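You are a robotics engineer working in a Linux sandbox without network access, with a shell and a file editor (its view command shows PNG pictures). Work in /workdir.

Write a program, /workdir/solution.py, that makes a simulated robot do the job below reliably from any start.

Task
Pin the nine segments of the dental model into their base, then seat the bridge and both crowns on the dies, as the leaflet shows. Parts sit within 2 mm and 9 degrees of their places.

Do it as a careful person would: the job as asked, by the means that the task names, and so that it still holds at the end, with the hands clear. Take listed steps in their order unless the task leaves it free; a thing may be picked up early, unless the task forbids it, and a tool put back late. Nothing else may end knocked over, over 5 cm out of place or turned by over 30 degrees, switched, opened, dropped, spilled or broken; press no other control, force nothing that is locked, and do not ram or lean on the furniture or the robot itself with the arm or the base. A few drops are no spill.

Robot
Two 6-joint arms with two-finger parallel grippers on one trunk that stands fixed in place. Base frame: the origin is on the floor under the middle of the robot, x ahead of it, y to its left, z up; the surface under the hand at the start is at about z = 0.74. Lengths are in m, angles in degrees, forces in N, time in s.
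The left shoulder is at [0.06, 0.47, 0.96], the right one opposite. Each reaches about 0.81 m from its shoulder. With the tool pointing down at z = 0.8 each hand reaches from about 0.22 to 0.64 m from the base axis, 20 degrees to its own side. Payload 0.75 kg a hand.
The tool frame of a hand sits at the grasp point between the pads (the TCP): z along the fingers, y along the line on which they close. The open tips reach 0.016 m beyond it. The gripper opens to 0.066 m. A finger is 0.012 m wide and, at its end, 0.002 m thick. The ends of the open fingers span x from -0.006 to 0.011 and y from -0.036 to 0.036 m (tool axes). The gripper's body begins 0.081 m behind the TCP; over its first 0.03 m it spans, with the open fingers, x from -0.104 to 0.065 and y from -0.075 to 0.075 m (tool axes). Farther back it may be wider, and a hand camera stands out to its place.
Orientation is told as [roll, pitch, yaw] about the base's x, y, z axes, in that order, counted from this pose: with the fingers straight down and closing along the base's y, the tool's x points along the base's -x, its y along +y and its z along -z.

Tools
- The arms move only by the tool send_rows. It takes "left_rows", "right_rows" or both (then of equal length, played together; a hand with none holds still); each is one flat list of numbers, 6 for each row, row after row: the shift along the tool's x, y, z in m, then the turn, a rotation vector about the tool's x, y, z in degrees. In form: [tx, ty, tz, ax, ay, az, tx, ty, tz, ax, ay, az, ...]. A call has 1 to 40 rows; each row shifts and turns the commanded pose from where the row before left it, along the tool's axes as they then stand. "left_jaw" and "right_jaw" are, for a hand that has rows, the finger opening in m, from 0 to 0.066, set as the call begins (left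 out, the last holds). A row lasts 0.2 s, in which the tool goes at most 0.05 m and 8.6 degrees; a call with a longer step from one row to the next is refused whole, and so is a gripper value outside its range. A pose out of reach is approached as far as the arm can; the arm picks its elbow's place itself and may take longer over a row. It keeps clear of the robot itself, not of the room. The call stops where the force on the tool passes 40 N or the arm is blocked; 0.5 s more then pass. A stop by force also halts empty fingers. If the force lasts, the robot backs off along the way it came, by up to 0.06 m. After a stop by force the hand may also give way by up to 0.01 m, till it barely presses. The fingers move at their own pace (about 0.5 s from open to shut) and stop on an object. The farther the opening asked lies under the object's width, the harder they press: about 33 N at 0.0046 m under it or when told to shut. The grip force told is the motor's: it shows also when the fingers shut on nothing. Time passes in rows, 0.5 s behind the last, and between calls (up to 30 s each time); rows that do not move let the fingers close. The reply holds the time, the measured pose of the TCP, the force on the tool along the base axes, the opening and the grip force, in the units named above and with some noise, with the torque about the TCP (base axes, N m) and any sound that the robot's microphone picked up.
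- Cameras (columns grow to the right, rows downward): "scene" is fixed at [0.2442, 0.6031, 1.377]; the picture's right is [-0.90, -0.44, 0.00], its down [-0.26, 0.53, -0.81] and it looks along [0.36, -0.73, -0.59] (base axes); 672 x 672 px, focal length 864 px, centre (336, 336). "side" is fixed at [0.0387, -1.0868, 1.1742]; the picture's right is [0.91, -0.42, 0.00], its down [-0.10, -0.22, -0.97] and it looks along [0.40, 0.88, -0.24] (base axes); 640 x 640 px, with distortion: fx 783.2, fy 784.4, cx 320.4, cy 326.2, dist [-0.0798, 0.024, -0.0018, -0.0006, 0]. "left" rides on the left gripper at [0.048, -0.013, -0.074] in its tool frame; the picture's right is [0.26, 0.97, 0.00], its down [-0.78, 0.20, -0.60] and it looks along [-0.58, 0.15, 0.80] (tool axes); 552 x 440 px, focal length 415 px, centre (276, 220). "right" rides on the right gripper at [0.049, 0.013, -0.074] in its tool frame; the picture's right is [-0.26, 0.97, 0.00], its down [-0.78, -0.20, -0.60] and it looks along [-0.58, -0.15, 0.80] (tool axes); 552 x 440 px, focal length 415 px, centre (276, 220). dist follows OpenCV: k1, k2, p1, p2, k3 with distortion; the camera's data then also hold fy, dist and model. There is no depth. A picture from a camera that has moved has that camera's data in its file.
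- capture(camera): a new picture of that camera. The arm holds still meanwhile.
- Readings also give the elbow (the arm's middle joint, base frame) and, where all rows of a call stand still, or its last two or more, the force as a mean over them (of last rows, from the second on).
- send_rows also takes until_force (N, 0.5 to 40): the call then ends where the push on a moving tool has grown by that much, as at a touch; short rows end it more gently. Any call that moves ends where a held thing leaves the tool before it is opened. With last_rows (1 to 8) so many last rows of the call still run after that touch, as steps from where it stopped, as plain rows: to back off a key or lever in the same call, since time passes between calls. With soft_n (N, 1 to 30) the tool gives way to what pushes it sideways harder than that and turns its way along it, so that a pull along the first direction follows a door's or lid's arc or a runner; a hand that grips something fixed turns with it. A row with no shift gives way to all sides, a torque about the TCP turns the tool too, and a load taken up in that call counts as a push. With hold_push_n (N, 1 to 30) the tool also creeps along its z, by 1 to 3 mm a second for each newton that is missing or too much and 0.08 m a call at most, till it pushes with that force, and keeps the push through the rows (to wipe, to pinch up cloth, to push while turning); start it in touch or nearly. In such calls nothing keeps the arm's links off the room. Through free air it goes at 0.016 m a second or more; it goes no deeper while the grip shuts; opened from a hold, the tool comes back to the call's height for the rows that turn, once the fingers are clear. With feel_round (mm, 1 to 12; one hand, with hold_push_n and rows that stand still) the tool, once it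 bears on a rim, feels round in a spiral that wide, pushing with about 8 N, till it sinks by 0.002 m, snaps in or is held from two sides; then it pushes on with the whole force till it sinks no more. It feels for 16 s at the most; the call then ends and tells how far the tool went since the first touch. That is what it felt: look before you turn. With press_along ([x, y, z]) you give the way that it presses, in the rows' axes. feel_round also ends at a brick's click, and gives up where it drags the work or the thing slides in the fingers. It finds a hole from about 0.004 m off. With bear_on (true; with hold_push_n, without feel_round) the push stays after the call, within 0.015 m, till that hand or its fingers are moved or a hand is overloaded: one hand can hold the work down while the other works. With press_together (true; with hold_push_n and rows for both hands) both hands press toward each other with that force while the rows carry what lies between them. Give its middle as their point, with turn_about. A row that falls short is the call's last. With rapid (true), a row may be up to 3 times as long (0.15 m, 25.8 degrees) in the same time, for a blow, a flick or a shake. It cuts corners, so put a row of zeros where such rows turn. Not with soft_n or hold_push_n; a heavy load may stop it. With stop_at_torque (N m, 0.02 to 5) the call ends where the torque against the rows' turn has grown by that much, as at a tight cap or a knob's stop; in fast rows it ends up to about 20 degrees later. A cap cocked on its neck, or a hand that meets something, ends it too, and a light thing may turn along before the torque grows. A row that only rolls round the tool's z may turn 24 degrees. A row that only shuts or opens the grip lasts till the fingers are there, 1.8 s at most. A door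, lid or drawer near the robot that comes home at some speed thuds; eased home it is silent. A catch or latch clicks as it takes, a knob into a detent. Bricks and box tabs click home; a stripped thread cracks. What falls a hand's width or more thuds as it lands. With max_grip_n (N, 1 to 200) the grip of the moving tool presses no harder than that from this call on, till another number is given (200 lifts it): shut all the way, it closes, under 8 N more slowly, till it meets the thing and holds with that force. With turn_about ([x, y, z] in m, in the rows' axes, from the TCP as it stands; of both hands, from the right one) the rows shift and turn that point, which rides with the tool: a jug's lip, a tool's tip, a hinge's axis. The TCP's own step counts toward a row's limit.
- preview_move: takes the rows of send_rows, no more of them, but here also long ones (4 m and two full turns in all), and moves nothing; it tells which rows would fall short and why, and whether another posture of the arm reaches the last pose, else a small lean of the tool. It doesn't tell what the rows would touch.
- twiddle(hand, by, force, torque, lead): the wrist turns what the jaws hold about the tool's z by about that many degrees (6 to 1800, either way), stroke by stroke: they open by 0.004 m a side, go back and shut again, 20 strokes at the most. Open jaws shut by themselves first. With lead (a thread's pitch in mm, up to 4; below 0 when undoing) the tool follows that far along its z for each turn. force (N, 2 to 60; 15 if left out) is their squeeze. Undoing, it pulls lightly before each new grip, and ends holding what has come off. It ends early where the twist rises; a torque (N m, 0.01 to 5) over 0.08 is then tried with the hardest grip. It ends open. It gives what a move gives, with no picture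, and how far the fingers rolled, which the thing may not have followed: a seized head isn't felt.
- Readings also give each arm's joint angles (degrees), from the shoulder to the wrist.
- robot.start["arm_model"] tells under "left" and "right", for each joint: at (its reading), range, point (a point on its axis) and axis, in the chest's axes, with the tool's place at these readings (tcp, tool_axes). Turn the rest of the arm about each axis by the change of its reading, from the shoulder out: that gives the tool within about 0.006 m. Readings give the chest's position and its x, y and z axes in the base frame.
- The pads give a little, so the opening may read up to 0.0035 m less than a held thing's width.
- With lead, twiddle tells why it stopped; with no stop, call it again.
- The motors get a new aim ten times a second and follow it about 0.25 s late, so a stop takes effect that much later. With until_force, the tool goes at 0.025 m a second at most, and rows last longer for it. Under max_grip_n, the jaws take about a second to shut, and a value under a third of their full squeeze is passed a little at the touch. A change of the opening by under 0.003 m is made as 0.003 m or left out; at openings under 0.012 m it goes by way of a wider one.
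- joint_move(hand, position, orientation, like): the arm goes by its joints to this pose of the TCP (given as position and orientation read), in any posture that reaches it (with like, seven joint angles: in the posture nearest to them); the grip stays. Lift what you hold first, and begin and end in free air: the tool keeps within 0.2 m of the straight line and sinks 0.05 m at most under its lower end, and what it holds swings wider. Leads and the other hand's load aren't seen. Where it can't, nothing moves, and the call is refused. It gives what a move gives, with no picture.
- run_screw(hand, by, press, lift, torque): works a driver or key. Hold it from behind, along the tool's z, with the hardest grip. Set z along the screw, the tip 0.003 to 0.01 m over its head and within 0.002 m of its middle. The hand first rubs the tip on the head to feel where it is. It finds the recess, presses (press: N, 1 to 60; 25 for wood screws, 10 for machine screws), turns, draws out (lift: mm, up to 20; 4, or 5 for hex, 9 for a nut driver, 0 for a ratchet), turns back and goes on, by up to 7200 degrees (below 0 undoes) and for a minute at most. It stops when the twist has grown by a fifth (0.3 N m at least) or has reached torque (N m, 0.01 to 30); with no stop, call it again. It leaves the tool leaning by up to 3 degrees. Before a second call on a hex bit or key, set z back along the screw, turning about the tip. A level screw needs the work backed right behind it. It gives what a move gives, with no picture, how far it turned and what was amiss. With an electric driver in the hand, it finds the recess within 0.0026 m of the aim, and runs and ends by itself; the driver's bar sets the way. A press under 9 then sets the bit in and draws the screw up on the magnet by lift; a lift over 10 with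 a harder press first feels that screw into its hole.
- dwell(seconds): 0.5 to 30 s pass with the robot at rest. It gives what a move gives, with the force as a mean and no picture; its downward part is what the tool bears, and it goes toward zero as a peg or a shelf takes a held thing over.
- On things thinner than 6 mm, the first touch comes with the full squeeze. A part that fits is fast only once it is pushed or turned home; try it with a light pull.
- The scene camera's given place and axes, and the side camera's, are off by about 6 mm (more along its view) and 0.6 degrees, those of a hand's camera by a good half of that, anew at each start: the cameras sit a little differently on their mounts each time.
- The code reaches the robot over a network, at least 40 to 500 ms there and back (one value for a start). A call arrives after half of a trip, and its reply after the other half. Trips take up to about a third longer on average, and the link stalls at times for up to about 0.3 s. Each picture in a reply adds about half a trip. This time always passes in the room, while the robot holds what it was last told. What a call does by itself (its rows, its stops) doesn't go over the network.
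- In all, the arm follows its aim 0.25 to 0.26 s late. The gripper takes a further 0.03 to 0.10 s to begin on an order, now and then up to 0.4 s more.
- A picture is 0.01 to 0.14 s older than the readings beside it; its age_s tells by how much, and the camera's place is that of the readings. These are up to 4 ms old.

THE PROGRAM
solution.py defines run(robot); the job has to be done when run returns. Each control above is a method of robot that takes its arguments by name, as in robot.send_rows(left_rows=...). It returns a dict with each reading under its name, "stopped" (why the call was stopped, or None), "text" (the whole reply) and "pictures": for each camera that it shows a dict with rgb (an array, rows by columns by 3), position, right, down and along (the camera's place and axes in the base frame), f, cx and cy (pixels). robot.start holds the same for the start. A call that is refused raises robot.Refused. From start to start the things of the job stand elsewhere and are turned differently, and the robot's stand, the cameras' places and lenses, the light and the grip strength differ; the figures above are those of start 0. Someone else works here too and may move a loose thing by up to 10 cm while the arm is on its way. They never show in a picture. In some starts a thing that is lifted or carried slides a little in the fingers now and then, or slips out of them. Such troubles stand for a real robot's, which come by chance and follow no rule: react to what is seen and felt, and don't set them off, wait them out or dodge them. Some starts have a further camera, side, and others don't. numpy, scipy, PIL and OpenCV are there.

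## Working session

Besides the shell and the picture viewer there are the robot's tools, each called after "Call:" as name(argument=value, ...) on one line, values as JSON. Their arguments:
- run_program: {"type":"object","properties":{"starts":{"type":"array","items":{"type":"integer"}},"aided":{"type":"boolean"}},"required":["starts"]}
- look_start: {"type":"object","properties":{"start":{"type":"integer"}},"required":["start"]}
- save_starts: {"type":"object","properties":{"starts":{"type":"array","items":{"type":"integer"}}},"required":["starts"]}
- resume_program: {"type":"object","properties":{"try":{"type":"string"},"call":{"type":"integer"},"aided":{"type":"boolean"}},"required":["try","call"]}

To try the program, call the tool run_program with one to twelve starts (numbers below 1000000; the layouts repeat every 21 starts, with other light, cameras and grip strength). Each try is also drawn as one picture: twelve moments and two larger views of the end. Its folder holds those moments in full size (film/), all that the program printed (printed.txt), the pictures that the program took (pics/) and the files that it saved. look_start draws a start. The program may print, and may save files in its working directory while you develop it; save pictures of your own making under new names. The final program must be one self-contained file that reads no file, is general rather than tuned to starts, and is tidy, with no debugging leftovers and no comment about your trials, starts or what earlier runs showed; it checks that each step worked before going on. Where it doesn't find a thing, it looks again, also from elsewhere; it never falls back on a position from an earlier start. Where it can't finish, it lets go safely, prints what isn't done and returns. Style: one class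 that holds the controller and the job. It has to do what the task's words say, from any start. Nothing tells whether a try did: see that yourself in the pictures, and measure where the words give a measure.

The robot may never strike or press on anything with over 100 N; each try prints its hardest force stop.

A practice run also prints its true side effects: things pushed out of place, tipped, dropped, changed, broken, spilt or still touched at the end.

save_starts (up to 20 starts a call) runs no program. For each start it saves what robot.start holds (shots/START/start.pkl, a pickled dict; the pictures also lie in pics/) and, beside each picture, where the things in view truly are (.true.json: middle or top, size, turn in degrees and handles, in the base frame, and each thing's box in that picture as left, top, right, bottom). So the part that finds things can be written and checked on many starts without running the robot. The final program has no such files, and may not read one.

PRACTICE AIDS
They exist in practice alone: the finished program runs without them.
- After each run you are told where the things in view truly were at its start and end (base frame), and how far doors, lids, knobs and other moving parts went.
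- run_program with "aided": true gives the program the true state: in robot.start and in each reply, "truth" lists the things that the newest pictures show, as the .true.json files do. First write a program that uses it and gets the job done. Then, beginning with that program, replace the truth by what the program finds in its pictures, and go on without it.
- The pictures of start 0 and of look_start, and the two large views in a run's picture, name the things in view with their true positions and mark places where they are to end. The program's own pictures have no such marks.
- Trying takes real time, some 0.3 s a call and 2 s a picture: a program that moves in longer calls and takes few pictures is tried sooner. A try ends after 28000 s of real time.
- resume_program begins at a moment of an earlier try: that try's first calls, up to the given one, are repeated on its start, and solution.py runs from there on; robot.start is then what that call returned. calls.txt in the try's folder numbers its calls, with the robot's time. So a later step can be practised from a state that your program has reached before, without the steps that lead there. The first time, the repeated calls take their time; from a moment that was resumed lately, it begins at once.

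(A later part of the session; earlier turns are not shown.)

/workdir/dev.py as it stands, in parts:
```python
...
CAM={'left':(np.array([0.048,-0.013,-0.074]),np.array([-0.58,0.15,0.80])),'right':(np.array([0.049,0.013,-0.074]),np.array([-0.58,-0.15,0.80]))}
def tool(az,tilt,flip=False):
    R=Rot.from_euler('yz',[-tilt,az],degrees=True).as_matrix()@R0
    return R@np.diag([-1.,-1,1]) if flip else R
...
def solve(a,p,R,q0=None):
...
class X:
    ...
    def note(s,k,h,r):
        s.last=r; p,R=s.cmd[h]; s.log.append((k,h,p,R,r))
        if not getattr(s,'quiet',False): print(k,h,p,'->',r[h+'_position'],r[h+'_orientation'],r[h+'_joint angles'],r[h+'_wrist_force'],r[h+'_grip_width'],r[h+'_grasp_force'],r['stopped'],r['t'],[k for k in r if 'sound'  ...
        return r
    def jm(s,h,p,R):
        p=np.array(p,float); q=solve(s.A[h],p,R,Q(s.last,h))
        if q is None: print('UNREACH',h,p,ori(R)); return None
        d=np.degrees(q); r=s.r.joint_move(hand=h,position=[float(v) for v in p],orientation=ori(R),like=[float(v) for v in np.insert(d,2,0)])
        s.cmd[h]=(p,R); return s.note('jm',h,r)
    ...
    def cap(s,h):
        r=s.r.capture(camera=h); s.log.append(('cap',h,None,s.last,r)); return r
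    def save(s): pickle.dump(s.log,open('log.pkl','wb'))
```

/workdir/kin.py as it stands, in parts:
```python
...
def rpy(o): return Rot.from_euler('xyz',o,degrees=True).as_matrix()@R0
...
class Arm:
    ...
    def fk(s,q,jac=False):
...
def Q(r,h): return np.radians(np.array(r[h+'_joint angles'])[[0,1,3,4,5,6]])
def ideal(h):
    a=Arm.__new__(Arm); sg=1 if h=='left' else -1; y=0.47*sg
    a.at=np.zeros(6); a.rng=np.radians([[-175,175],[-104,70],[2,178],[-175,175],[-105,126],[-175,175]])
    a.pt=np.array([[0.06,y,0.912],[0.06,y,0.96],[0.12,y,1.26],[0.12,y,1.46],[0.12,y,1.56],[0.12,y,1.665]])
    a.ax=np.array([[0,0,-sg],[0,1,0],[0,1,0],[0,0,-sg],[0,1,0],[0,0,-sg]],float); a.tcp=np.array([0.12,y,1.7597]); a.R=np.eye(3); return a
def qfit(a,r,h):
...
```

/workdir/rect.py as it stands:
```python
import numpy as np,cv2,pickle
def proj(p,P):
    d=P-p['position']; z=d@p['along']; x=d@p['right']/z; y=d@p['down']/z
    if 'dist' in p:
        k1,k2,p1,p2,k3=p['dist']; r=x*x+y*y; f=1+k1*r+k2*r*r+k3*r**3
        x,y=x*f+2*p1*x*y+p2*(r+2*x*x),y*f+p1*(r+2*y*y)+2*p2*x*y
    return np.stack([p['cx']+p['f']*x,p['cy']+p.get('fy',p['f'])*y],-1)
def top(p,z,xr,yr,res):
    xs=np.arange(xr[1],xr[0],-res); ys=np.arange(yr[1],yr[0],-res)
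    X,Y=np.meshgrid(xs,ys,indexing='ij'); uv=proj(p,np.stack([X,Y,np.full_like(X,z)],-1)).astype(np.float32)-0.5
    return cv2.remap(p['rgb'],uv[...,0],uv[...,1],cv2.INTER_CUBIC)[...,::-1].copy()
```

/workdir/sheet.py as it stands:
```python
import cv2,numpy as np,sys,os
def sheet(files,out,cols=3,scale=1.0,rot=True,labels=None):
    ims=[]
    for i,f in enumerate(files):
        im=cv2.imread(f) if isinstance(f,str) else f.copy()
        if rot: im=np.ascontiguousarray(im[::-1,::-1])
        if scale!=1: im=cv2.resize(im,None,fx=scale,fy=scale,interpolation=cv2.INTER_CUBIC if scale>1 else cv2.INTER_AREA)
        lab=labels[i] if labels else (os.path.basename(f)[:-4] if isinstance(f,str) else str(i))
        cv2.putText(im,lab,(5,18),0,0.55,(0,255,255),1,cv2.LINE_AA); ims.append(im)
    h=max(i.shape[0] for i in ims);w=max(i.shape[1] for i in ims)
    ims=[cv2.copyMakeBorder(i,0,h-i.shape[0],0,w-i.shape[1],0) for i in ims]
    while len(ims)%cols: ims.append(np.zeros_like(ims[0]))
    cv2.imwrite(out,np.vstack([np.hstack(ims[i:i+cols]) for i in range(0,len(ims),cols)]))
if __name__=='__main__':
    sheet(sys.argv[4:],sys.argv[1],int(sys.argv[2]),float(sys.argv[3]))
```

View /workdir/tmp/a.png

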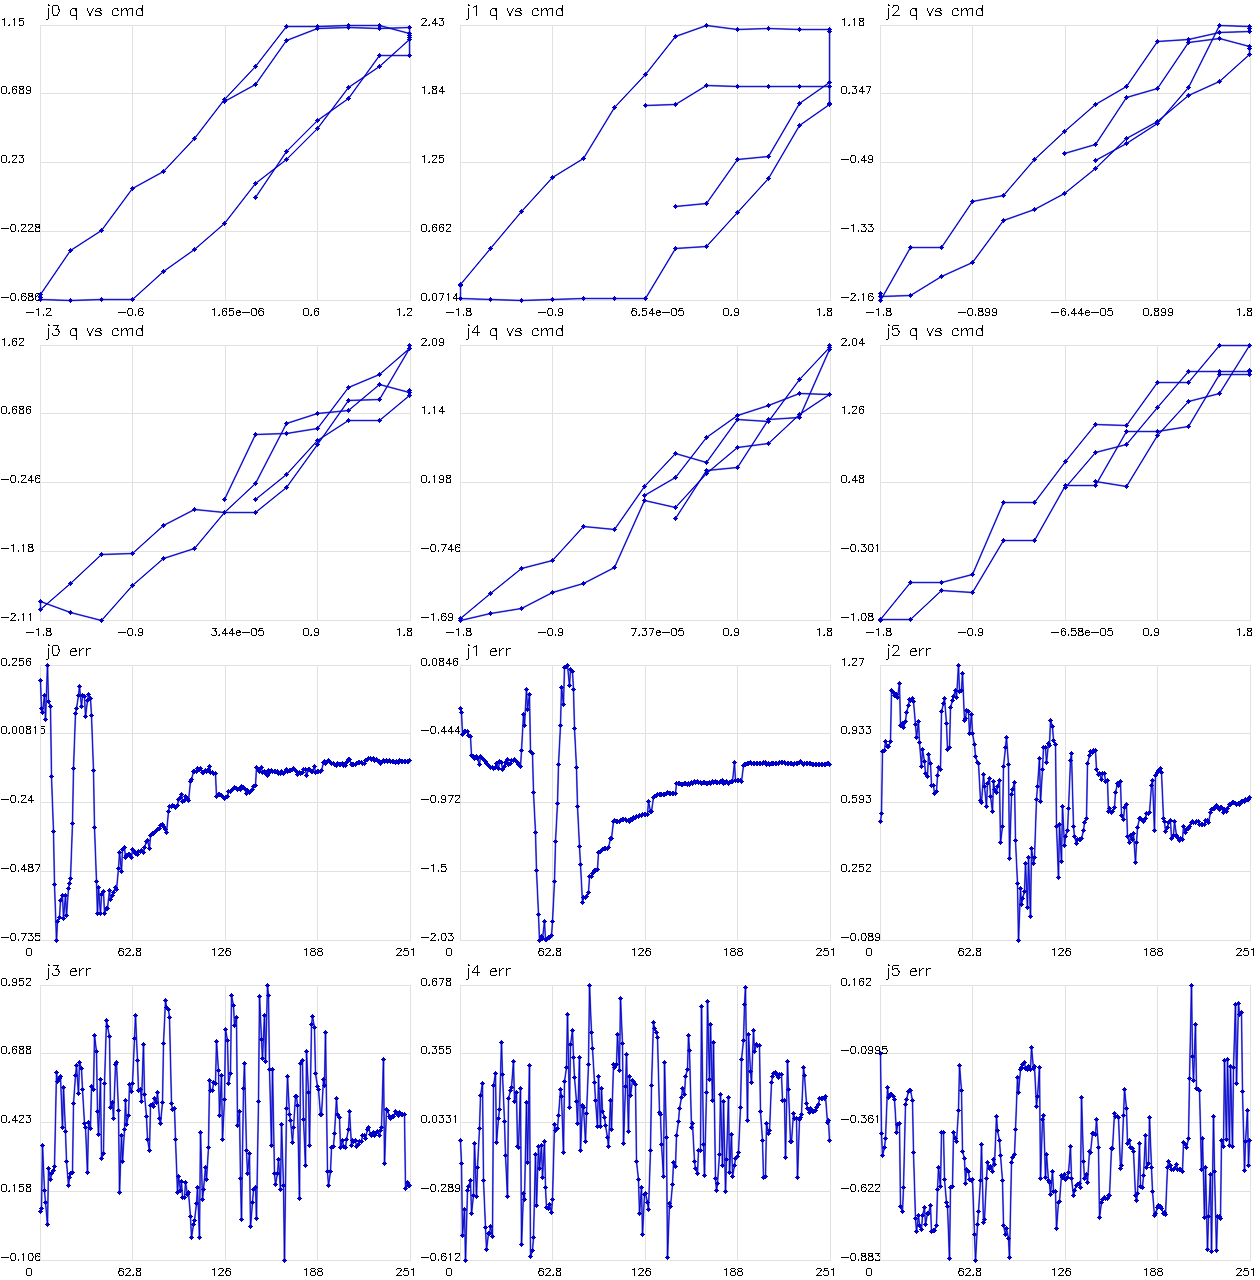

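```bash
cd /workdir; cat > solution.py <<'E'
import sys; sys.path.insert(0,'/workdir')
from dev import *
def run(robot):
    x=X(robot); h='right'
    r=x.jm('left',[0.35,0.3,0.98],tool(0,0))
    r=x.jm(h,[0.55,-0.05,0.89],tool(0,42))
    R=rpy(r['right_orientation'])
    out={}
    def series(name,d,step,nrow,n=14,**kw):
        d=R.T@np.array(d,float); L=[]
        robot.send_rows(right_rows=[float(v) for v in np.r_[d*0.004,0,0,0]]*5)
        for i in range(n):
            L.append(robot.send_rows(right_rows=[float(v) for v in np.r_[d*step*1e-3,0,0,0]]*nrow,**kw))
        tot=0.02+n*nrow*step*1e-3
        robot.send_rows(right_rows=[float(v) for v in np.r_[-d*tot/5,0,0,0]]*5)
        out[name]=L
        P=np.array([l['right_position'] for l in L])*1e3; q=np.degrees([qfit(ideal(h),l,h) for l in L])
        F=np.array([l['right_wrist_force'] for l in L])
        print(name.ljust(16),'mean',np.diff(P,axis=0).mean(0).round(2),'sd',np.diff(P,axis=0).std(0).round(2),'q',np.diff(q,axis=0).std(0).round(2),'F',F.mean(0).round(1),F.std(0).round(1))
    for nm,d in (('z',[0,0,-1]),('x',[-1,0,0])):
        series(nm+' 25x.02',d,0.02,25)
        series(nm+' 10x.05',d,0.05,10)
        series(nm+' 5x.1',d,0.1,5)
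        series(nm+' 1x.5',d,0.5,1)
        series(nm+' 1x2',d,2,1)
        series(nm+' 10x.05 soft',d,0.05,10,soft_n=30)
        series(nm+' 5x.1 soft',d,0.1,5,soft_n=30)
        series(nm+' 1x.5 soft',d,0.5,1,soft_n=30)
        series(nm+' 4x.5 soft',d,0.5,4,soft_n=30)
        series(nm+' 1x2 soft',d,2,1,soft_n=30)
    pickle.dump(out,open('out.pkl','wb'))
E
```

```text
(no output)
```

Call:
run_program(starts=[0], aided=true)

```text
start 0: the program ran to its end; ended at 585 s after 322 calls; force stops 0; side effects: none; picture: runs/008_start0/film.png
truly, at the start (base frame, m): front teeth segment middle [0.59, 0.203, 0.768], turned -57.0 degrees; canine segment middle [0.613, 0.162, 0.768], turned -57.0 degrees; premolar segment middle [0.5, -0.177, 0.768], turned -85.0 degrees; blue die middle [0.51, -0.286, 0.767], turned -85.0 degrees; green die middle [0.632, 0.133, 0.767], turned -57.0 degrees; purple die middle [0.503, -0.212, 0.767], turned -85.0 degrees; bare ridge segment middle [0.513, -0.319, 0.763], turned -85.0 degrees; red die middle [0.561, 0.242, 0.767], turned -57.0 degrees; back molar segment middle [0.507, -0.248, 0.767], turned -85.0 degrees; gold crown middle [0.598, -0.21, 0.75], turned -87.0 degrees; white crown middle [0.603, -0.3, 0.75], turned -87.0 degrees; silver bridge middle [0.601, -0.255, 0.75], turned 3.0 degrees; die stand middle [0.507, -0.248, 0.751], turned -85.0 degrees; die stand middle [0.596, 0.187, 0.751], turned -57.0 degrees; mixing tile middle [0.6, -0.255, 0.743], turned -87.0 degrees
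truly, at the end (base frame, m): front teeth segment middle [0.59, 0.203, 0.768], turned -57.0 degrees; canine segment middle [0.613, 0.162, 0.768], turned -57.0 degrees; premolar segment middle [0.5, -0.177, 0.768], turned -85.0 degrees; blue die middle [0.51, -0.286, 0.767], turned -85.0 degrees; green die middle [0.632, 0.133, 0.767], turned -57.0 degrees; purple die middle [0.503, -0.212, 0.767], turned -85.0 degrees; bare ridge segment middle [0.513, -0.319, 0.763], turned -85.0 degrees; red die middle [0.561, 0.242, 0.767], turned -57.0 degrees; back molar segment middle [0.507, -0.248, 0.767], turned -85.0 degrees; gold crown middle [0.598, -0.21, 0.75], turned -87.0 degrees; white crown middle [0.603, -0.3, 0.75], turned -87.0 degrees; silver bridge middle [0.601, -0.255, 0.75], turned 3.0 degrees; die stand middle [0.507, -0.248, 0.751], turned -85.0 degrees; die stand middle [0.596, 0.187, 0.751], turned -57.0 degrees; mixing tile middle [0.6, -0.255, 0.743], turned -87.0 degrees; leaflet middle [0.827, 0.007, 0.873], turned -89.0 degrees
2 0.05 0.08 0.04 0.08 0.03] F [-0.4 -0.7  0.8] [0.5 0.7 0.6]
z 10x.05         mean [-0.05 -0.09 -0.25] sd [0.05 0.09 0.16] q [0.01 0.03 0.06 0.03 0.06 0.01] F [0.8 0.8 0.6] [0.7 0.9 0.7]
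z 5x.1           mean [-0.05 -0.02 -0.79] sd [0.16 0.2  0.62] q [0.03 0.08 0.1  0.12 0.13 0.11] F [-0.  -0.2  1.5] [1.  1.1 0.5]
z 1x.5           mean [ 0.03  0.06 -0.34] sd [0.11 0.19 0.57] q [0.01 0.07 0.06 0.04 0.06 0.07] F [-0.6 -0.8  1.4] [1.7 1.7 0.4]
z 1x2            mean [-0.05 -0.02 -2.02] sd [0.23 0.38 1.08] q [0.05 0.11 0.15 0.14 0.15 0.11] F [ 0.3 -0.2  1.8] [0.8 1.4 0.4]
z 10x.05 soft    mean [-0.03 -0.04 -0.28] sd [0.14 0.12 0.12] q [0.01 0.05 0.09 0.03 0.08 0.03] F [-0.2 -0.3  0.5] [0.6 0.5 0.6]
z 5x.1 soft      mean [-0.05  0.03 -0.51] sd [0.13 0.32 0.44] q [0.02 0.05 0.08 0.08 0.13 0.09] F [0.8 0.8 1.5] [0.9 1.  0.4]
z 1x.5 soft      mean [-0.01  0.05 -0.38] sd [0.14 0.15 0.27] q [0.03 0.04 0.06 0.09 0.11 0.04] F [-0.2 -0.6  1.8] [0.7 1.  0.4]
z 4x.5 soft      mean [ 0.07  0.08 -1.86] sd [0.14 0.22 0.45] q [0.03 0.07 0.09 0.09 0.06 0.09] F [0.5 0.5 1.7] [0.6 0.7 0.6]
z 1x2 soft       mean [ 0.02  0.04 -1.82] sd [0.23 0.36 0.73] q [0.05 0.09 0.14 0.13 0.1  0.1 ] F [0.4 0.4 1.6] [0.7 0.9 0.6]
x 25x.02         mean [-0.15  0.17  0.59] sd [0.16 0.13 0.24] q [0.03 0.08 0.12 0.05 0.11 0.03] F [ 2.   2.3 -1.1] [1.4 1.7 0.7]
x 10x.05         mean [-0.14  0.09  0.34] sd [0.18 0.11 0.09] q [0.03 0.05 0.09 0.07 0.1  0.04] F [ 3.7  4.3 -1. ] [1.1 1.4 0.6]
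x 5x.1           mean [-0.75 -0.05  0.11] sd [0.45 0.51 0.59] q [0.07 0.11 0.18 0.15 0.11 0.12] F [ 6.1  6.9 -1.6] [1.  1.1 0.4]
x 1x.5           mean [-0.51 -0.1  -0.01] sd [0.45 0.43 0.38] q [0.07 0.08 0.2  0.17 0.1  0.16] F [ 6.1  6.9 -1.3] [1.  1.1 0.5]
x 1x2            mean [-2.02  0.02  0.1 ] sd [0.45 0.72 0.46] q [0.06 0.1  0.23 0.12 0.13 0.11] F [ 6.6  7.4 -1.5] [0.7 0.5 0.4]
x 10x.05 soft    mean [-0.13  0.08  0.38] sd [0.12 0.12 0.17] q [0.03 0.06 0.1  0.12 0.08 0.06] F [ 3.9  4.2 -1.3] [1.3 1.5 0.5]
x 5x.1 soft      mean [-0.71  0.07  0.01] sd [0.5  0.39 0.36] q [0.06 0.09 0.22 0.13 0.1  0.12] F [ 7.   6.9 -1.4] [0.6 0.6 0.2]
x 1x.5 soft      mean [-0.45 -0.05 -0.05] sd [0.49 0.31 0.36] q [0.06 0.09 0.2  0.13 0.13 0.12] F [ 6.8  7.5 -1.5] [0.5 0.4 0.4]
x 4x.5 soft      mean [-1.94  0.08 -0.05] sd [0.56 0.73 0.47] q [0.07 0.13 0.21 0.1  0.07 0.12] F [ 6.4  7.3 -1.6] [0.6 0.5 0.4]
x 1x2 soft       mean [-1.95 -0.02  0.09] sd [0.62 0.59 0.39] q [0.07 0.12 0.22 0.16 0.14 0.13] F [ 6.5  7.5 -1.3] [0.6 0.4 0.4]
```

```bash
cd /workdir
cat >> dev.py <<'E'
BODY=np.array([[x,y,z] for x,y,z in [(-0.107,0.025,-0.09),(-0.107,-0.025,-0.09),(-0.11,0,-0.125),(0.065,0.03,-0.078),(0.065,-0.03,-0.078),(0.03,0.075,-0.081),(0.03,-0.075,-0.081),(-0.03,0.075,-0.081),(-0.03,-0.075,-0.081),(0.011,0.036,0.016),(0.011,-0.036,0.016),(-0.006,0.036,0.016),(-0.006,-0.036,0.016)]])
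def jpath(s,h,q1,jaw=None,hold=0,step=0.03,**kw):
    a=ideal(h); q0=s.qc[h]; n=1
    while True:
        P=[a.fk(q0+(q1-q0)*i/n) for i in range(n+1)]
        rows=[np.r_[A[1].T@(B[0]-A[0]),np.degrees(Rot.from_matrix(A[1].T@B[1]).as_rotvec())] for A,B in zip(P,P[1:])]
        m=max(max(np.linalg.norm(r[:3])/step,np.linalg.norm(r[3:])/8) for r in rows)
        if m<=1: break
        n=max(n+1,int(np.ceil(n*m)))
    rows+=[np.zeros(6)]*hold
    for i in range(0,len(rows),40):
        k={h+'_rows':[float(v) for v in np.ravel(rows[i:i+40])]}
        if jaw is not None: k[h+'_jaw']=jaw
        r=s.r.send_rows(**k,**kw)
    s.qc[h]=q1.copy(); s.cmd[h]=a.fk(q1); return s.note('jp',h,r)
def sync(s,h,p,R):
    if not hasattr(s,'qc'): s.qc={}
    r=s.jm(h,p,R); s.qc[h]=solve(ideal(h),np.array(p),R,Q(r,h)); return r
def reach(s,h,p,R,it=1,**kw):
    a=ideal(h); q=solve(a,np.array(p),R,Q(s.last,h))
    if q is None: print('UNREACH',h,p); return None
    off=np.radians([0,-1.2,-0.4,0,0,0])
    r=jpath(s,h,q+off,**kw)
    for i in range(it):
        r=jpath(s,h,s.qc[h]+q-qfit(a,r,h),hold=1,**kw)
    return r
def view(s,h,T,d,az,tilt,flip=False,zmin=0.797,up=0.05):
    R=tool(az,tilt,flip); c,a=CAM[h]
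    for d in np.arange(d,d+0.08,0.003):
        p=np.array(T)-R@(c+d*a)
        if (p+BODY@R.T)[:,2].min()>zmin: break
    else: print('LOW',az,tilt,flip); return
    A=ideal(h); q=solve(A,p,R,Q(s.last,h))
    if q is None or q[2]<0.4: print('UNREACH',T,az,tilt,flip); return
    if np.abs(q-s.qc[h]).max()>0.35:
        p0,R0_=s.cmd[h]; qu=solve(A,p0+[0,0,up],R0_,s.qc[h]); qv=solve(A,p+[0,0,up+0.02],R,q)
        if qu is not None: jpath(s,h,qu)
        if qv is not None: jpath(s,h,qv)
    reach(s,h,p,R); r=s.cap(h); r['tag']=(T,az,tilt,flip); return r
def truth(r): return {t['name']+(('L' if t['centre'][1]>0 else 'R') if t['name']=='die stand' else ''):t for t in r['truth']}
E
cat > solution.py <<'E'
import sys; sys.path.insert(0,'/workdir')
from dev import *
def run(robot):
    x=X(robot); x.quiet=True
    T=truth(robot.start)
    sync(x,'left',[0.33,0.3,0.98],tool(0,0)); sync(x,'right',[0.36,-0.3,0.98],tool(0,0))
    def tour(h,names,views):
        for az,tilt,flip in views:
            for n in names:
                c=np.mean([T[k]['centre'] for k in n.split('+')],0); c[2]=0.772 if c[2]>0.76 else 0.75
                view(x,h,c,0.1,az,tilt,flip,zmin=0.797 if c[2]>0.76 else 0.785)
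            names=names[::-1]
    R=['premolar segment+purple die','back molar segment+purple die','blue die+bare ridge segment']
    tour('right',R,[(0,0,False),(0,25,False),(45,15,False),(90,0,False),(90,25,False),(150,0,False),(180,20,False),(0,30,True),(90,30,True),(-40,10,False),(-90,10,False)])
    tour('right',['gold crown+silver bridge','white crown+silver bridge'],[(0,20,False),(70,20,False),(20,30,True)])
    x.note('x','right',x.last)
    jpath(x,'right',solve(ideal('right'),np.array([0.45,-0.2,0.93]),tool(40,30,True),x.qc['right']))
    B=[0.545,-0.028,0.795]
    for az,t,f in ((45,30,True),(10,38,True),(80,35,True),(45,45,True),(45,20,False),(0,35,False),(90,30,False)):
        view(x,'right',B,0.11,az,t,f,zmin=0.808)
    jpath(x,'right',solve(ideal('right'),np.array([0.36,-0.3,0.98]),tool(0,0),x.qc['right']))
    L=['red die+front teeth segment','front teeth segment','canine segment+green die']
    tour('left',L,[(0,0,False),(0,25,False),(-45,15,False),(-90,0,False),(-90,25,False),(-150,0,False),(180,20,False),(0,30,True),(-90,30,True),(40,10,False),(90,10,False)])
    x.save()
E
python3 - <<'E'
import pickle,cv2,numpy as np
for s in range(40):
    d=pickle.load(open(f'/workdir/shots/{s}/start.pkl','rb')); o=[]
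    for h in('left','right'):
        g=cv2.cvtColor(d['pictures'][h]['rgb'],cv2.COLOR_RGB2GRAY).astype(np.float32)
        gx=np.hypot(cv2.Sobel(g,-1,1,0),cv2.Sobel(g,-1,0,1))/8; hi=np.percentile(g,70)-np.percentile(g,10)
        o.append('%s sharp %.2f noise %.1f bright %3d'%(h,np.percentile(gx,99.5)/hi,np.median(np.abs(g-cv2.GaussianBlur(g,(0,0),2))),np.percentile(g,70)))
    if s%21 in (5,6,15,16,9,3,4,14): print(s,o)
E
```

```text
3 ['left sharp 0.50 noise 1.8 bright 175', 'right sharp 0.39 noise 0.8 bright 168']
4 ['left sharp 0.50 noise 1.0 bright 168', 'right sharp 0.28 noise 0.6 bright 144']
5 ['left sharp 0.52 noise 0.7 bright 166', 'right sharp 0.43 noise 0.7 bright 168']
6 ['left sharp 0.35 noise 0.8 bright 181', 'right sharp 0.32 noise 1.5 bright 155']
9 ['left sharp 0.48 noise 0.9 bright 168', 'right sharp 0.37 noise 1.2 bright 177']
14 ['left sharp 0.36 noise 0.6 bright 255', 'right sharp 0.30 noise 0.6 bright 173']
15 ['left sharp 0.47 noise 0.9 bright 146', 'right sharp 0.31 noise 0.6 bright 187']
16 ['left sharp 0.40 noise 0.9 bright 167', 'right sharp 0.37 noise 1.7 bright 161']
24 ['left sharp 0.41 noise 1.3 bright 181', 'right sharp 0.36 noise 0.6 bright 168']
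25 ['left sharp 0.48 noise 1.1 bright 209', 'right sharp 0.45 noise 0.9 bright 208']
26 ['left sharp 0.46 noise 1.7 bright 162', 'right sharp 0.34 noise 0.6 bright 159']
27 ['left sharp 0.46 noise 0.7 bright 164', 'right sharp 0.35 noise 1.0 bright 158']
30 ['left sharp 0.36 noise 1.0 bright 197', 'right sharp 0.43 noise 1.2 bright 195']
35 ['left sharp 0.43 noise 0.8 bright 220', 'right sharp 0.40 noise 0.8 bright 180']
36 ['left sharp 0.36 noise 1.0 bright 162', 'right sharp 0.32 noise 0.5 bright 171']
37 ['left sharp 0.40 noise 1.5 bright 188', 'right sharp 0.36 noise 0.8 bright 179']
```

Call:
run_program(starts=[5], aided=true)

```text
start 5: the program ran to its end; ended at 310 s after 238 calls; force stops 0; side effects: none; picture: runs/009_start5/film.png
truly, at the start (base frame, m): front teeth segment middle [0.399, 0.18, 0.768], turned -53.0 degrees; canine segment middle [0.425, 0.142, 0.768], turned -53.0 degrees; premolar segment middle [0.378, -0.136, 0.768], turned -81.0 degrees; blue die middle [0.396, -0.244, 0.767], turned -81.0 degrees; green die middle [0.445, 0.114, 0.767], turned -53.0 degrees; purple die middle [0.384, -0.171, 0.767], turned -81.0 degrees; bare ridge segment middle [0.401, -0.277, 0.763], turned -81.0 degrees; red die middle [0.367, 0.217, 0.767], turned -53.0 degrees; back molar segment middle [0.39, -0.207, 0.767], turned -81.0 degrees; gold crown middle [0.533, -0.115, 0.75], turned -124.0 degrees; white crown middle [0.483, -0.19, 0.75], turned -124.0 degrees; silver bridge middle [0.508, -0.153, 0.75], turned -34.0 degrees; die stand middle [0.406, 0.166, 0.751], turned -53.0 degrees; die stand middle [0.39, -0.207, 0.751], turned -81.0 degrees; mixing tile middle [0.508, -0.153, 0.743], turned -124.0 degrees
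truly, at the end (base frame, m): front teeth segment middle [0.399, 0.18, 0.768], turned -53.0 degrees; canine segment middle [0.425, 0.142, 0.768], turned -53.0 degrees; premolar segment middle [0.378, -0.136, 0.768], turned -81.0 degrees; blue die middle [0.396, -0.244, 0.767], turned -81.0 degrees; green die middle [0.445, 0.114, 0.767], turned -53.0 degrees; purple die middle [0.384, -0.171, 0.767], turned -81.0 degrees; bare ridge segment middle [0.401, -0.277, 0.763], turned -81.0 degrees; red die middle [0.367, 0.217, 0.767], turned -53.0 degrees; back molar segment middle [0.39, -0.207, 0.767], turned -81.0 degrees; gold crown middle [0.533, -0.115, 0.75], turned -124.0 degrees; white crown middle [0.483, -0.19, 0.75], turned -124.0 degrees; silver bridge middle [0.508, -0.153, 0.75], turned -34.0 degrees; die stand middle [0.406, 0.166, 0.751], turned -53.0 degrees; die stand middle [0.39, -0.207, 0.751], turned -81.0 degrees; mixing tile middle [0.508, -0.153, 0.743], turned -124.0 degrees; leaflet middle [0.774, -0.03, 0.873], turned -82.0 degrees
LOW 0 25 False
LOW 0 25 False
LOW 0 25 False
LOW 90 25 False
LOW 90 25 False
LOW 90 25 False
LOW 0 20 False
LOW 0 20 False
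LOW 70 20 False
LOW 70 20 False
UNREACH [0.545, -0.028, 0.795] 45 30 True
LOW 0 35 False
LOW 0 25 False
LOW 0 25 False
LOW 0 25 False
LOW -90 25 False
LOW -90 25 False
LOW -90 25 False
UNREACH [0.435 0.128 0.772] 180 20 False
```

```bash
cd /workdir; ls runs/*_start5/pics/*.png | wc -l; python3 - <<'E'
import pickle,glob,cv2,numpy as np
from sheet import sheet
d=sorted(glob.glob('runs/*_start5'))[-1]
log=pickle.load(open(d+'/log.pkl','rb'))
C=[(l[1],l[4]) for l in log if l[0]=='cap']
ims=[list(r['pictures'].values())[0]['rgb'][...,::-1] for h,r in C]
lab=['%d %s %s'%(i,h[0],r['tag'][1:]) for i,(h,r) in enumerate(C)]
sheet(ims[::2][:40],'tmp/a.png',7,0.5,labels=lab[::2][:40])
E
```

```text
64
```

View /workdir/tmp/a.png

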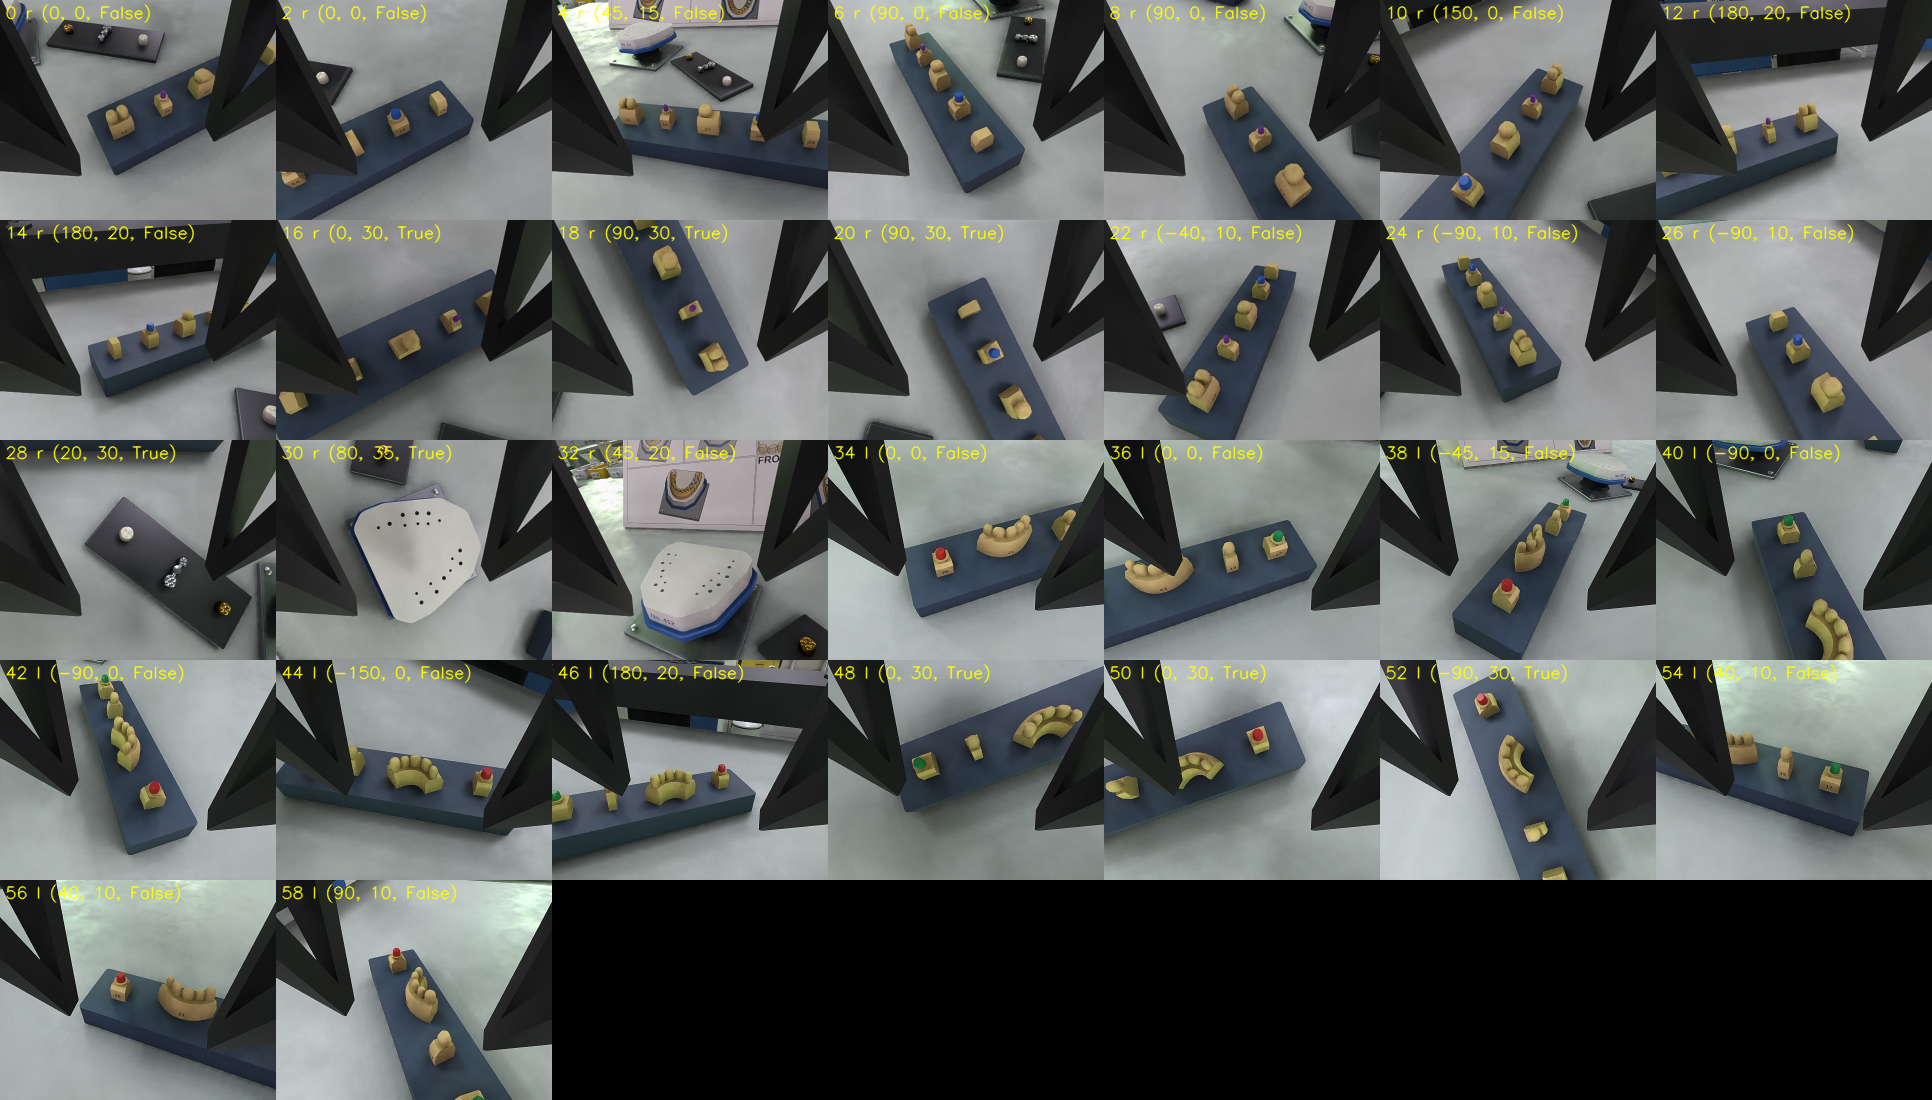

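```bash
cd /workdir; python3 - <<'E'
import pickle,glob,cv2,numpy as np
from sheet import sheet
from rect import proj
log=pickle.load(open('runs/009_start5/log.pkl','rb'))
C=[(l[1],l[4]) for l in log if l[0]=='cap']
out=[];lab=[]
def crop(i,u,v,s=55):
    im=list(C[i][1]['pictures'].values())[0]['rgb'][::-1,::-1,::-1]
    out.append(cv2.getRectSubPix(np.ascontiguousarray(im),(2*s,2*s),(u,v))); lab.append(str(i))
for i,u,v in [(4,150,215),(4,228,228),(4,312,238),(2,238,238),(2,322,202),(8,260,200),(8,310,275),(8,380,370),(6,260,210),(6,308,275),(18,316,180),(18,322,278),(18,224,85),(20,280,178),(20,324,268),(34,225,240),(34,352,195),(36,255,232),(36,340,208),(54,258,205),(54,352,238),(46,238,255),(52,268,205),(52,310,345),(28,352,265),(28,448,335),(28,250,188),(40,255,240)]: crop(i,u,v,48)
sheet(out,'tmp/a.png',7,2.8,rot=False,labels=lab)
E
```

```text
(no output)
```

View /workdir/tmp/a.png

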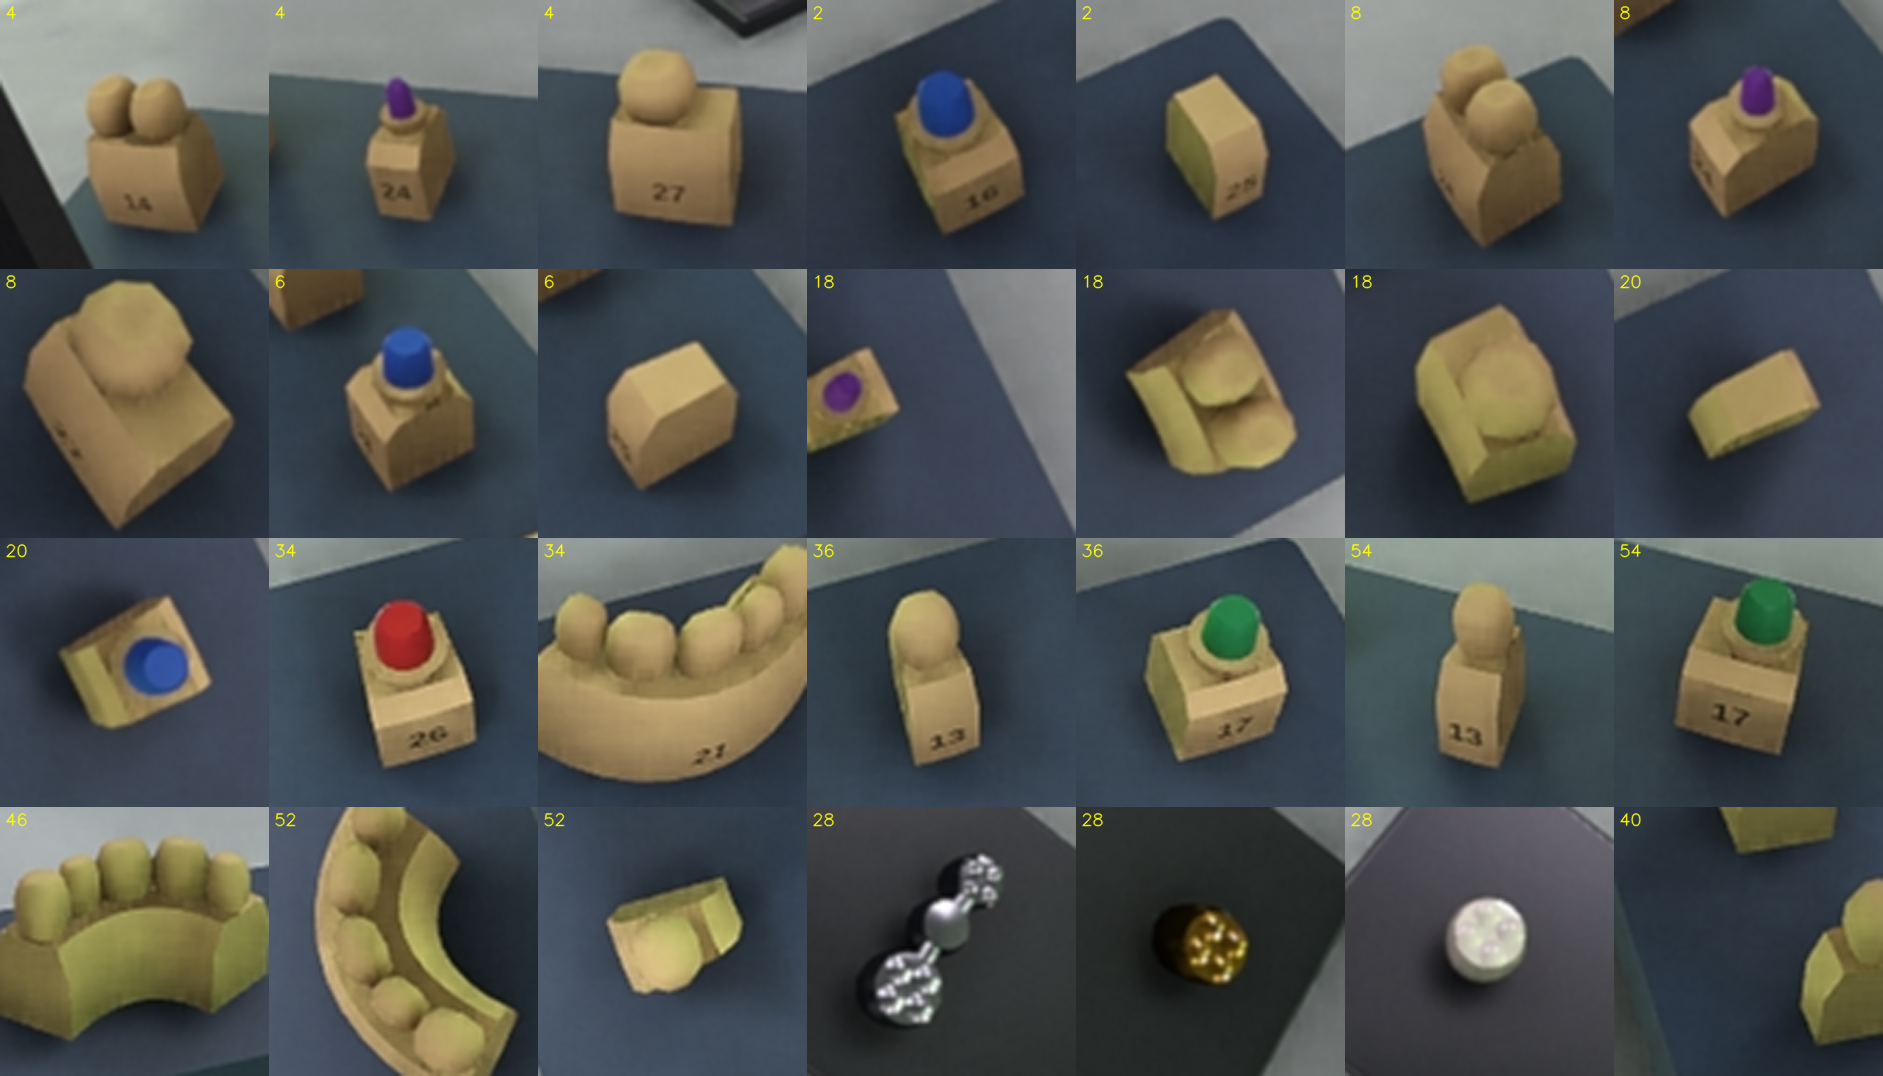

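```bash
cd /workdir; cat > vis0.py <<'E'
import numpy as np,cv2,pickle
from kin import *
def caps(run):
    log=pickle.load(open(run+'/log.pkl','rb')); out=[]
    for l in log:
        if l[0]=='cap':
            p=dict(list(l[4]['pictures'].values())[0]); p['hand']=l[1]; p['state']=l[3]; p['tag']=l[4].get('tag'); out.append(p)
    return out
def campose(p):
    u,_,v=np.linalg.svd(np.array([p['right'],p['down'],p['along']]).T); return u@v,np.array(p['position'])
def pr(p,R,t,P):
    c=(P-t)@R; return c[...,:2]/c[...,2:]*p['f']+[p['cx']-0.5,p['cy']-0.5]
def blobs(rgb):
    g=cv2.GaussianBlur(rgb.astype(np.float32).mean(2),(0,0),0.7)
    bg=cv2.morphologyEx(g,cv2.MORPH_CLOSE,cv2.getStructuringElement(cv2.MORPH_ELLIPSE,(21,21)))
    d=1-g/(bg+1); n,lab,st,c=cv2.connectedComponentsWithStats(((d>0.2)&(bg>100)).astype(np.uint8)); out=[]
    for i in range(1,n):
        x,y,w,h,a=st[i]
        if 5<a<300 and a>0.55*w*h and x>3 and y>3 and x+w<548 and y+h<436:
            s=(slice(y-2,y+h+2),slice(x-2,x+w+2)); W=np.clip(d[s]/d[s].max()-0.2,0,0.6); Y,X=np.mgrid[s]
            out.append([(X*W).sum()/W.sum(),(Y*W).sum()/W.sum(),(d[s]>d[s].max()/2).sum()])
    return np.array(out)
E
python3 - <<'E'
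from vis0 import *
from sheet import sheet
C=caps('runs/009_start5'); ims=[]
for i in range(29,34):
    p=C[i]; b=blobs(p['rgb']); im=p['rgb'][...,::-1].copy()
    for k,(u,v,a) in enumerate(b): cv2.circle(im,(int(u),int(v)),8,(0,0,255)); cv2.putText(im,str(k),(int(u)+8,int(v)),0,0.35,(255,0,0))
    ims.append(im)
sheet(ims,'tmp/a.png',3,1,rot=False)
E
```

```text
(no output)
```

View /workdir/tmp/a.png

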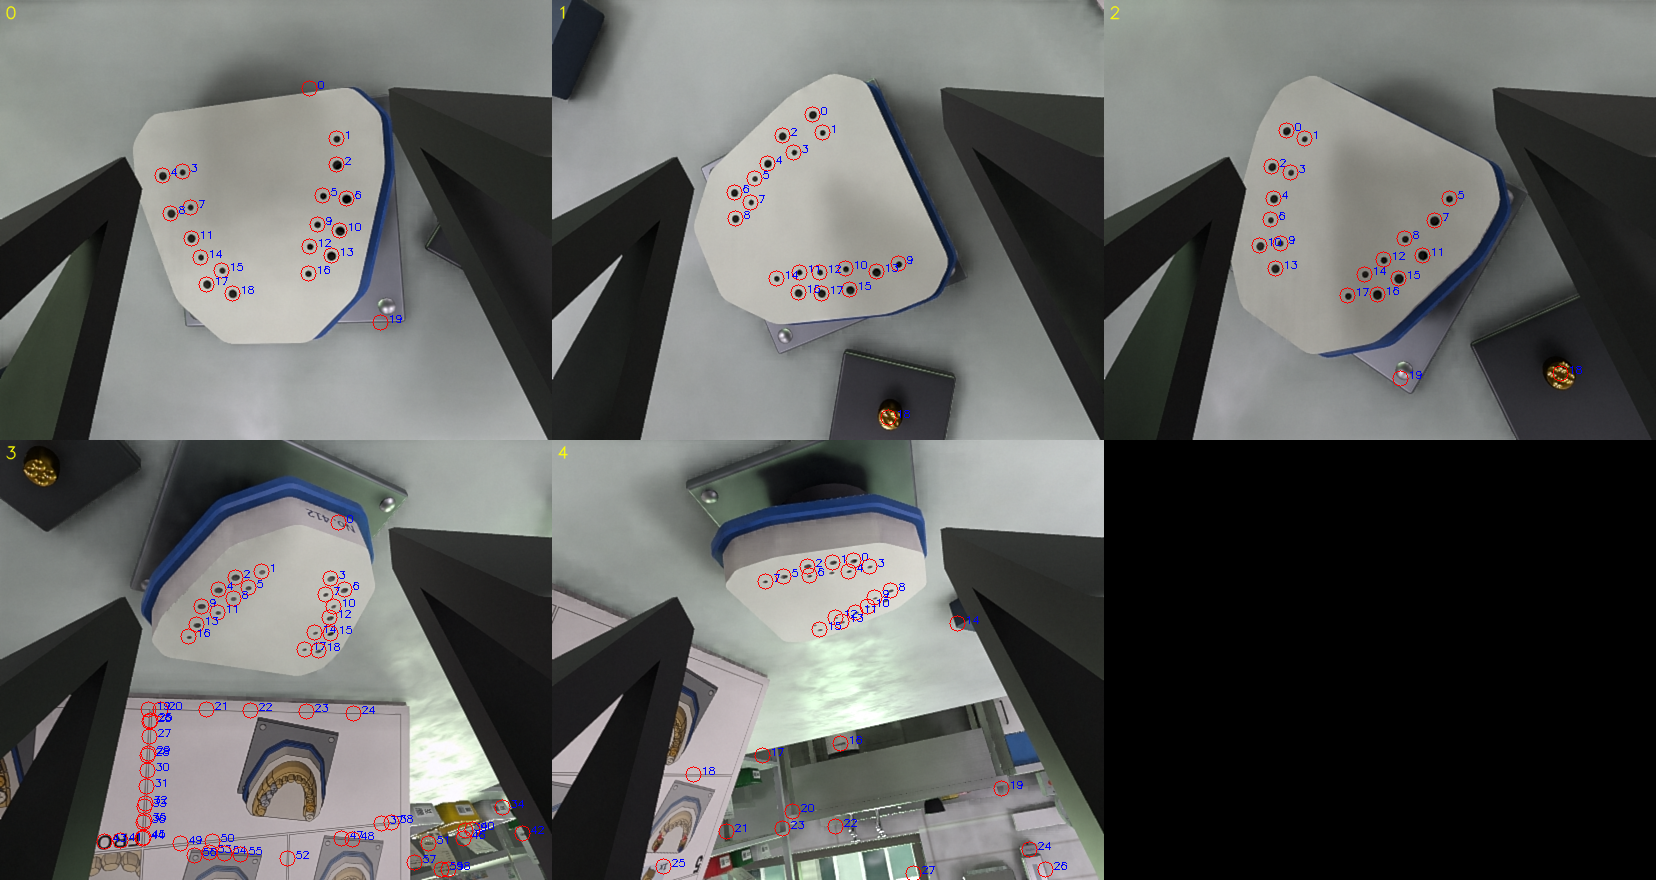

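```bash
cd /workdir; cat > fitbase.py <<'E'
from vis0 import *
from scipy.optimize import least_squares
np.set_printoptions(precision=2,suppress=True,linewidth=200)
C=caps('runs/009_start5')[29:33]
# order: front(big,small), canine(b,s), premolar(b,s), blue, green, purple, bare, red, molar
idx=[[18,16,17,15,11,14,8,7,4,3,13,12,10,9,6,5,2,1],
     [8,14,6,7,4,5,2,3,0,1,16,11,17,12,15,10,13,9],
     [13,17,10,9,4,6,2,3,0,1,16,14,15,12,11,8,7,5],
     [3,1,6,7,12,10,15,14,18,17,2,5,4,8,9,11,13,16]]
obs=[blobs(p['rgb'])[i] for p,i in zip(C,idx)]
def back(p,uv,z):
    R,t=campose(p); d=np.c_[(uv-[p['cx']-.5,p['cy']-.5])/p['f'],np.ones(len(uv))]@R.T; return t+d*((z-t[2])/d[:,2:])
H0=back(C[0],obs[0][:,:2],0.795)
def res(x):
    H=np.c_[x[:36].reshape(18,2),np.full(18,x[36])]; r=[]
    for k,p in enumerate(C):
        R,t=campose(p); d=x[37+6*k:43+6*k]; R=Rot.from_rotvec(d[3:]).as_matrix()@R; t=t+d[:3]
        r+=[((pr(p,R,t,H)-obs[k][:,:2])/0.1).ravel(),d[:3]/0.005,d[3:]/0.06]
    return np.concatenate(r)
s=least_squares(res,np.r_[H0[:,:2].ravel(),0.795,np.zeros(24)],x_scale=1e-3); x=s.x
print(s.fun.std(),x[36]); print(np.c_[x[37:].reshape(-1,6)[:,:3]*1e3,np.degrees(x[37:].reshape(-1,6)[:,3:])])
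H=x[:36].reshape(18,2)*1e3; print(np.c_[H,np.sqrt(obs[0][:,2]/np.pi)*2*np.linalg.norm(C[0]['position']-np.c_[H/1e3,np.full(18,x[36])],axis=1)/415*1e3])
D=H[0::2]-H[1::2]; print(np.linalg.norm(D,axis=1),np.degrees(np.arctan2(D[:,1],D[:,0])))
pickle.dump((H,x),open('tmp/holes.pkl','wb'))
E
python3 fitbase.py
```

```text
0.3908251489622972 0.7809192077793797
[[-4.49 -2.66 -6.23  2.52  2.95  1.5 ]
 [ 2.38  1.67  5.    3.2   1.69  1.79]
 [ 3.3  -4.94 -1.06  2.58  1.99  0.54]
 [-1.19  5.93  2.28  3.72  2.25  1.54]]
[[507.67  -8.     2.8 ]
 [514.87 -32.54   1.93]
 [510.41   0.68   2.7 ]
 [515.13  -4.6    1.89]
 [525.41   5.88   2.68]
 [519.23   2.65   1.91]
 [533.55  12.76   2.75]
 [535.55   5.99   1.83]
 [545.91  15.55   2.77]
 [547.     8.56   1.88]
 [520.54 -39.63   2.82]
 [523.28 -33.1    1.98]
 [528.2  -42.24   2.78]
 [530.07 -35.4    1.97]
 [537.86 -44.2    2.81]
 [538.83 -37.18   1.96]
 [548.12 -41.38   2.86]
 [555.9  -41.28   2.06]]
[25.58  7.07  6.97  7.06  7.08  7.08  7.1   7.09  7.78] [ 106.33  131.76   27.6   106.47   98.81 -112.74 -105.28  -97.87 -179.23]
```

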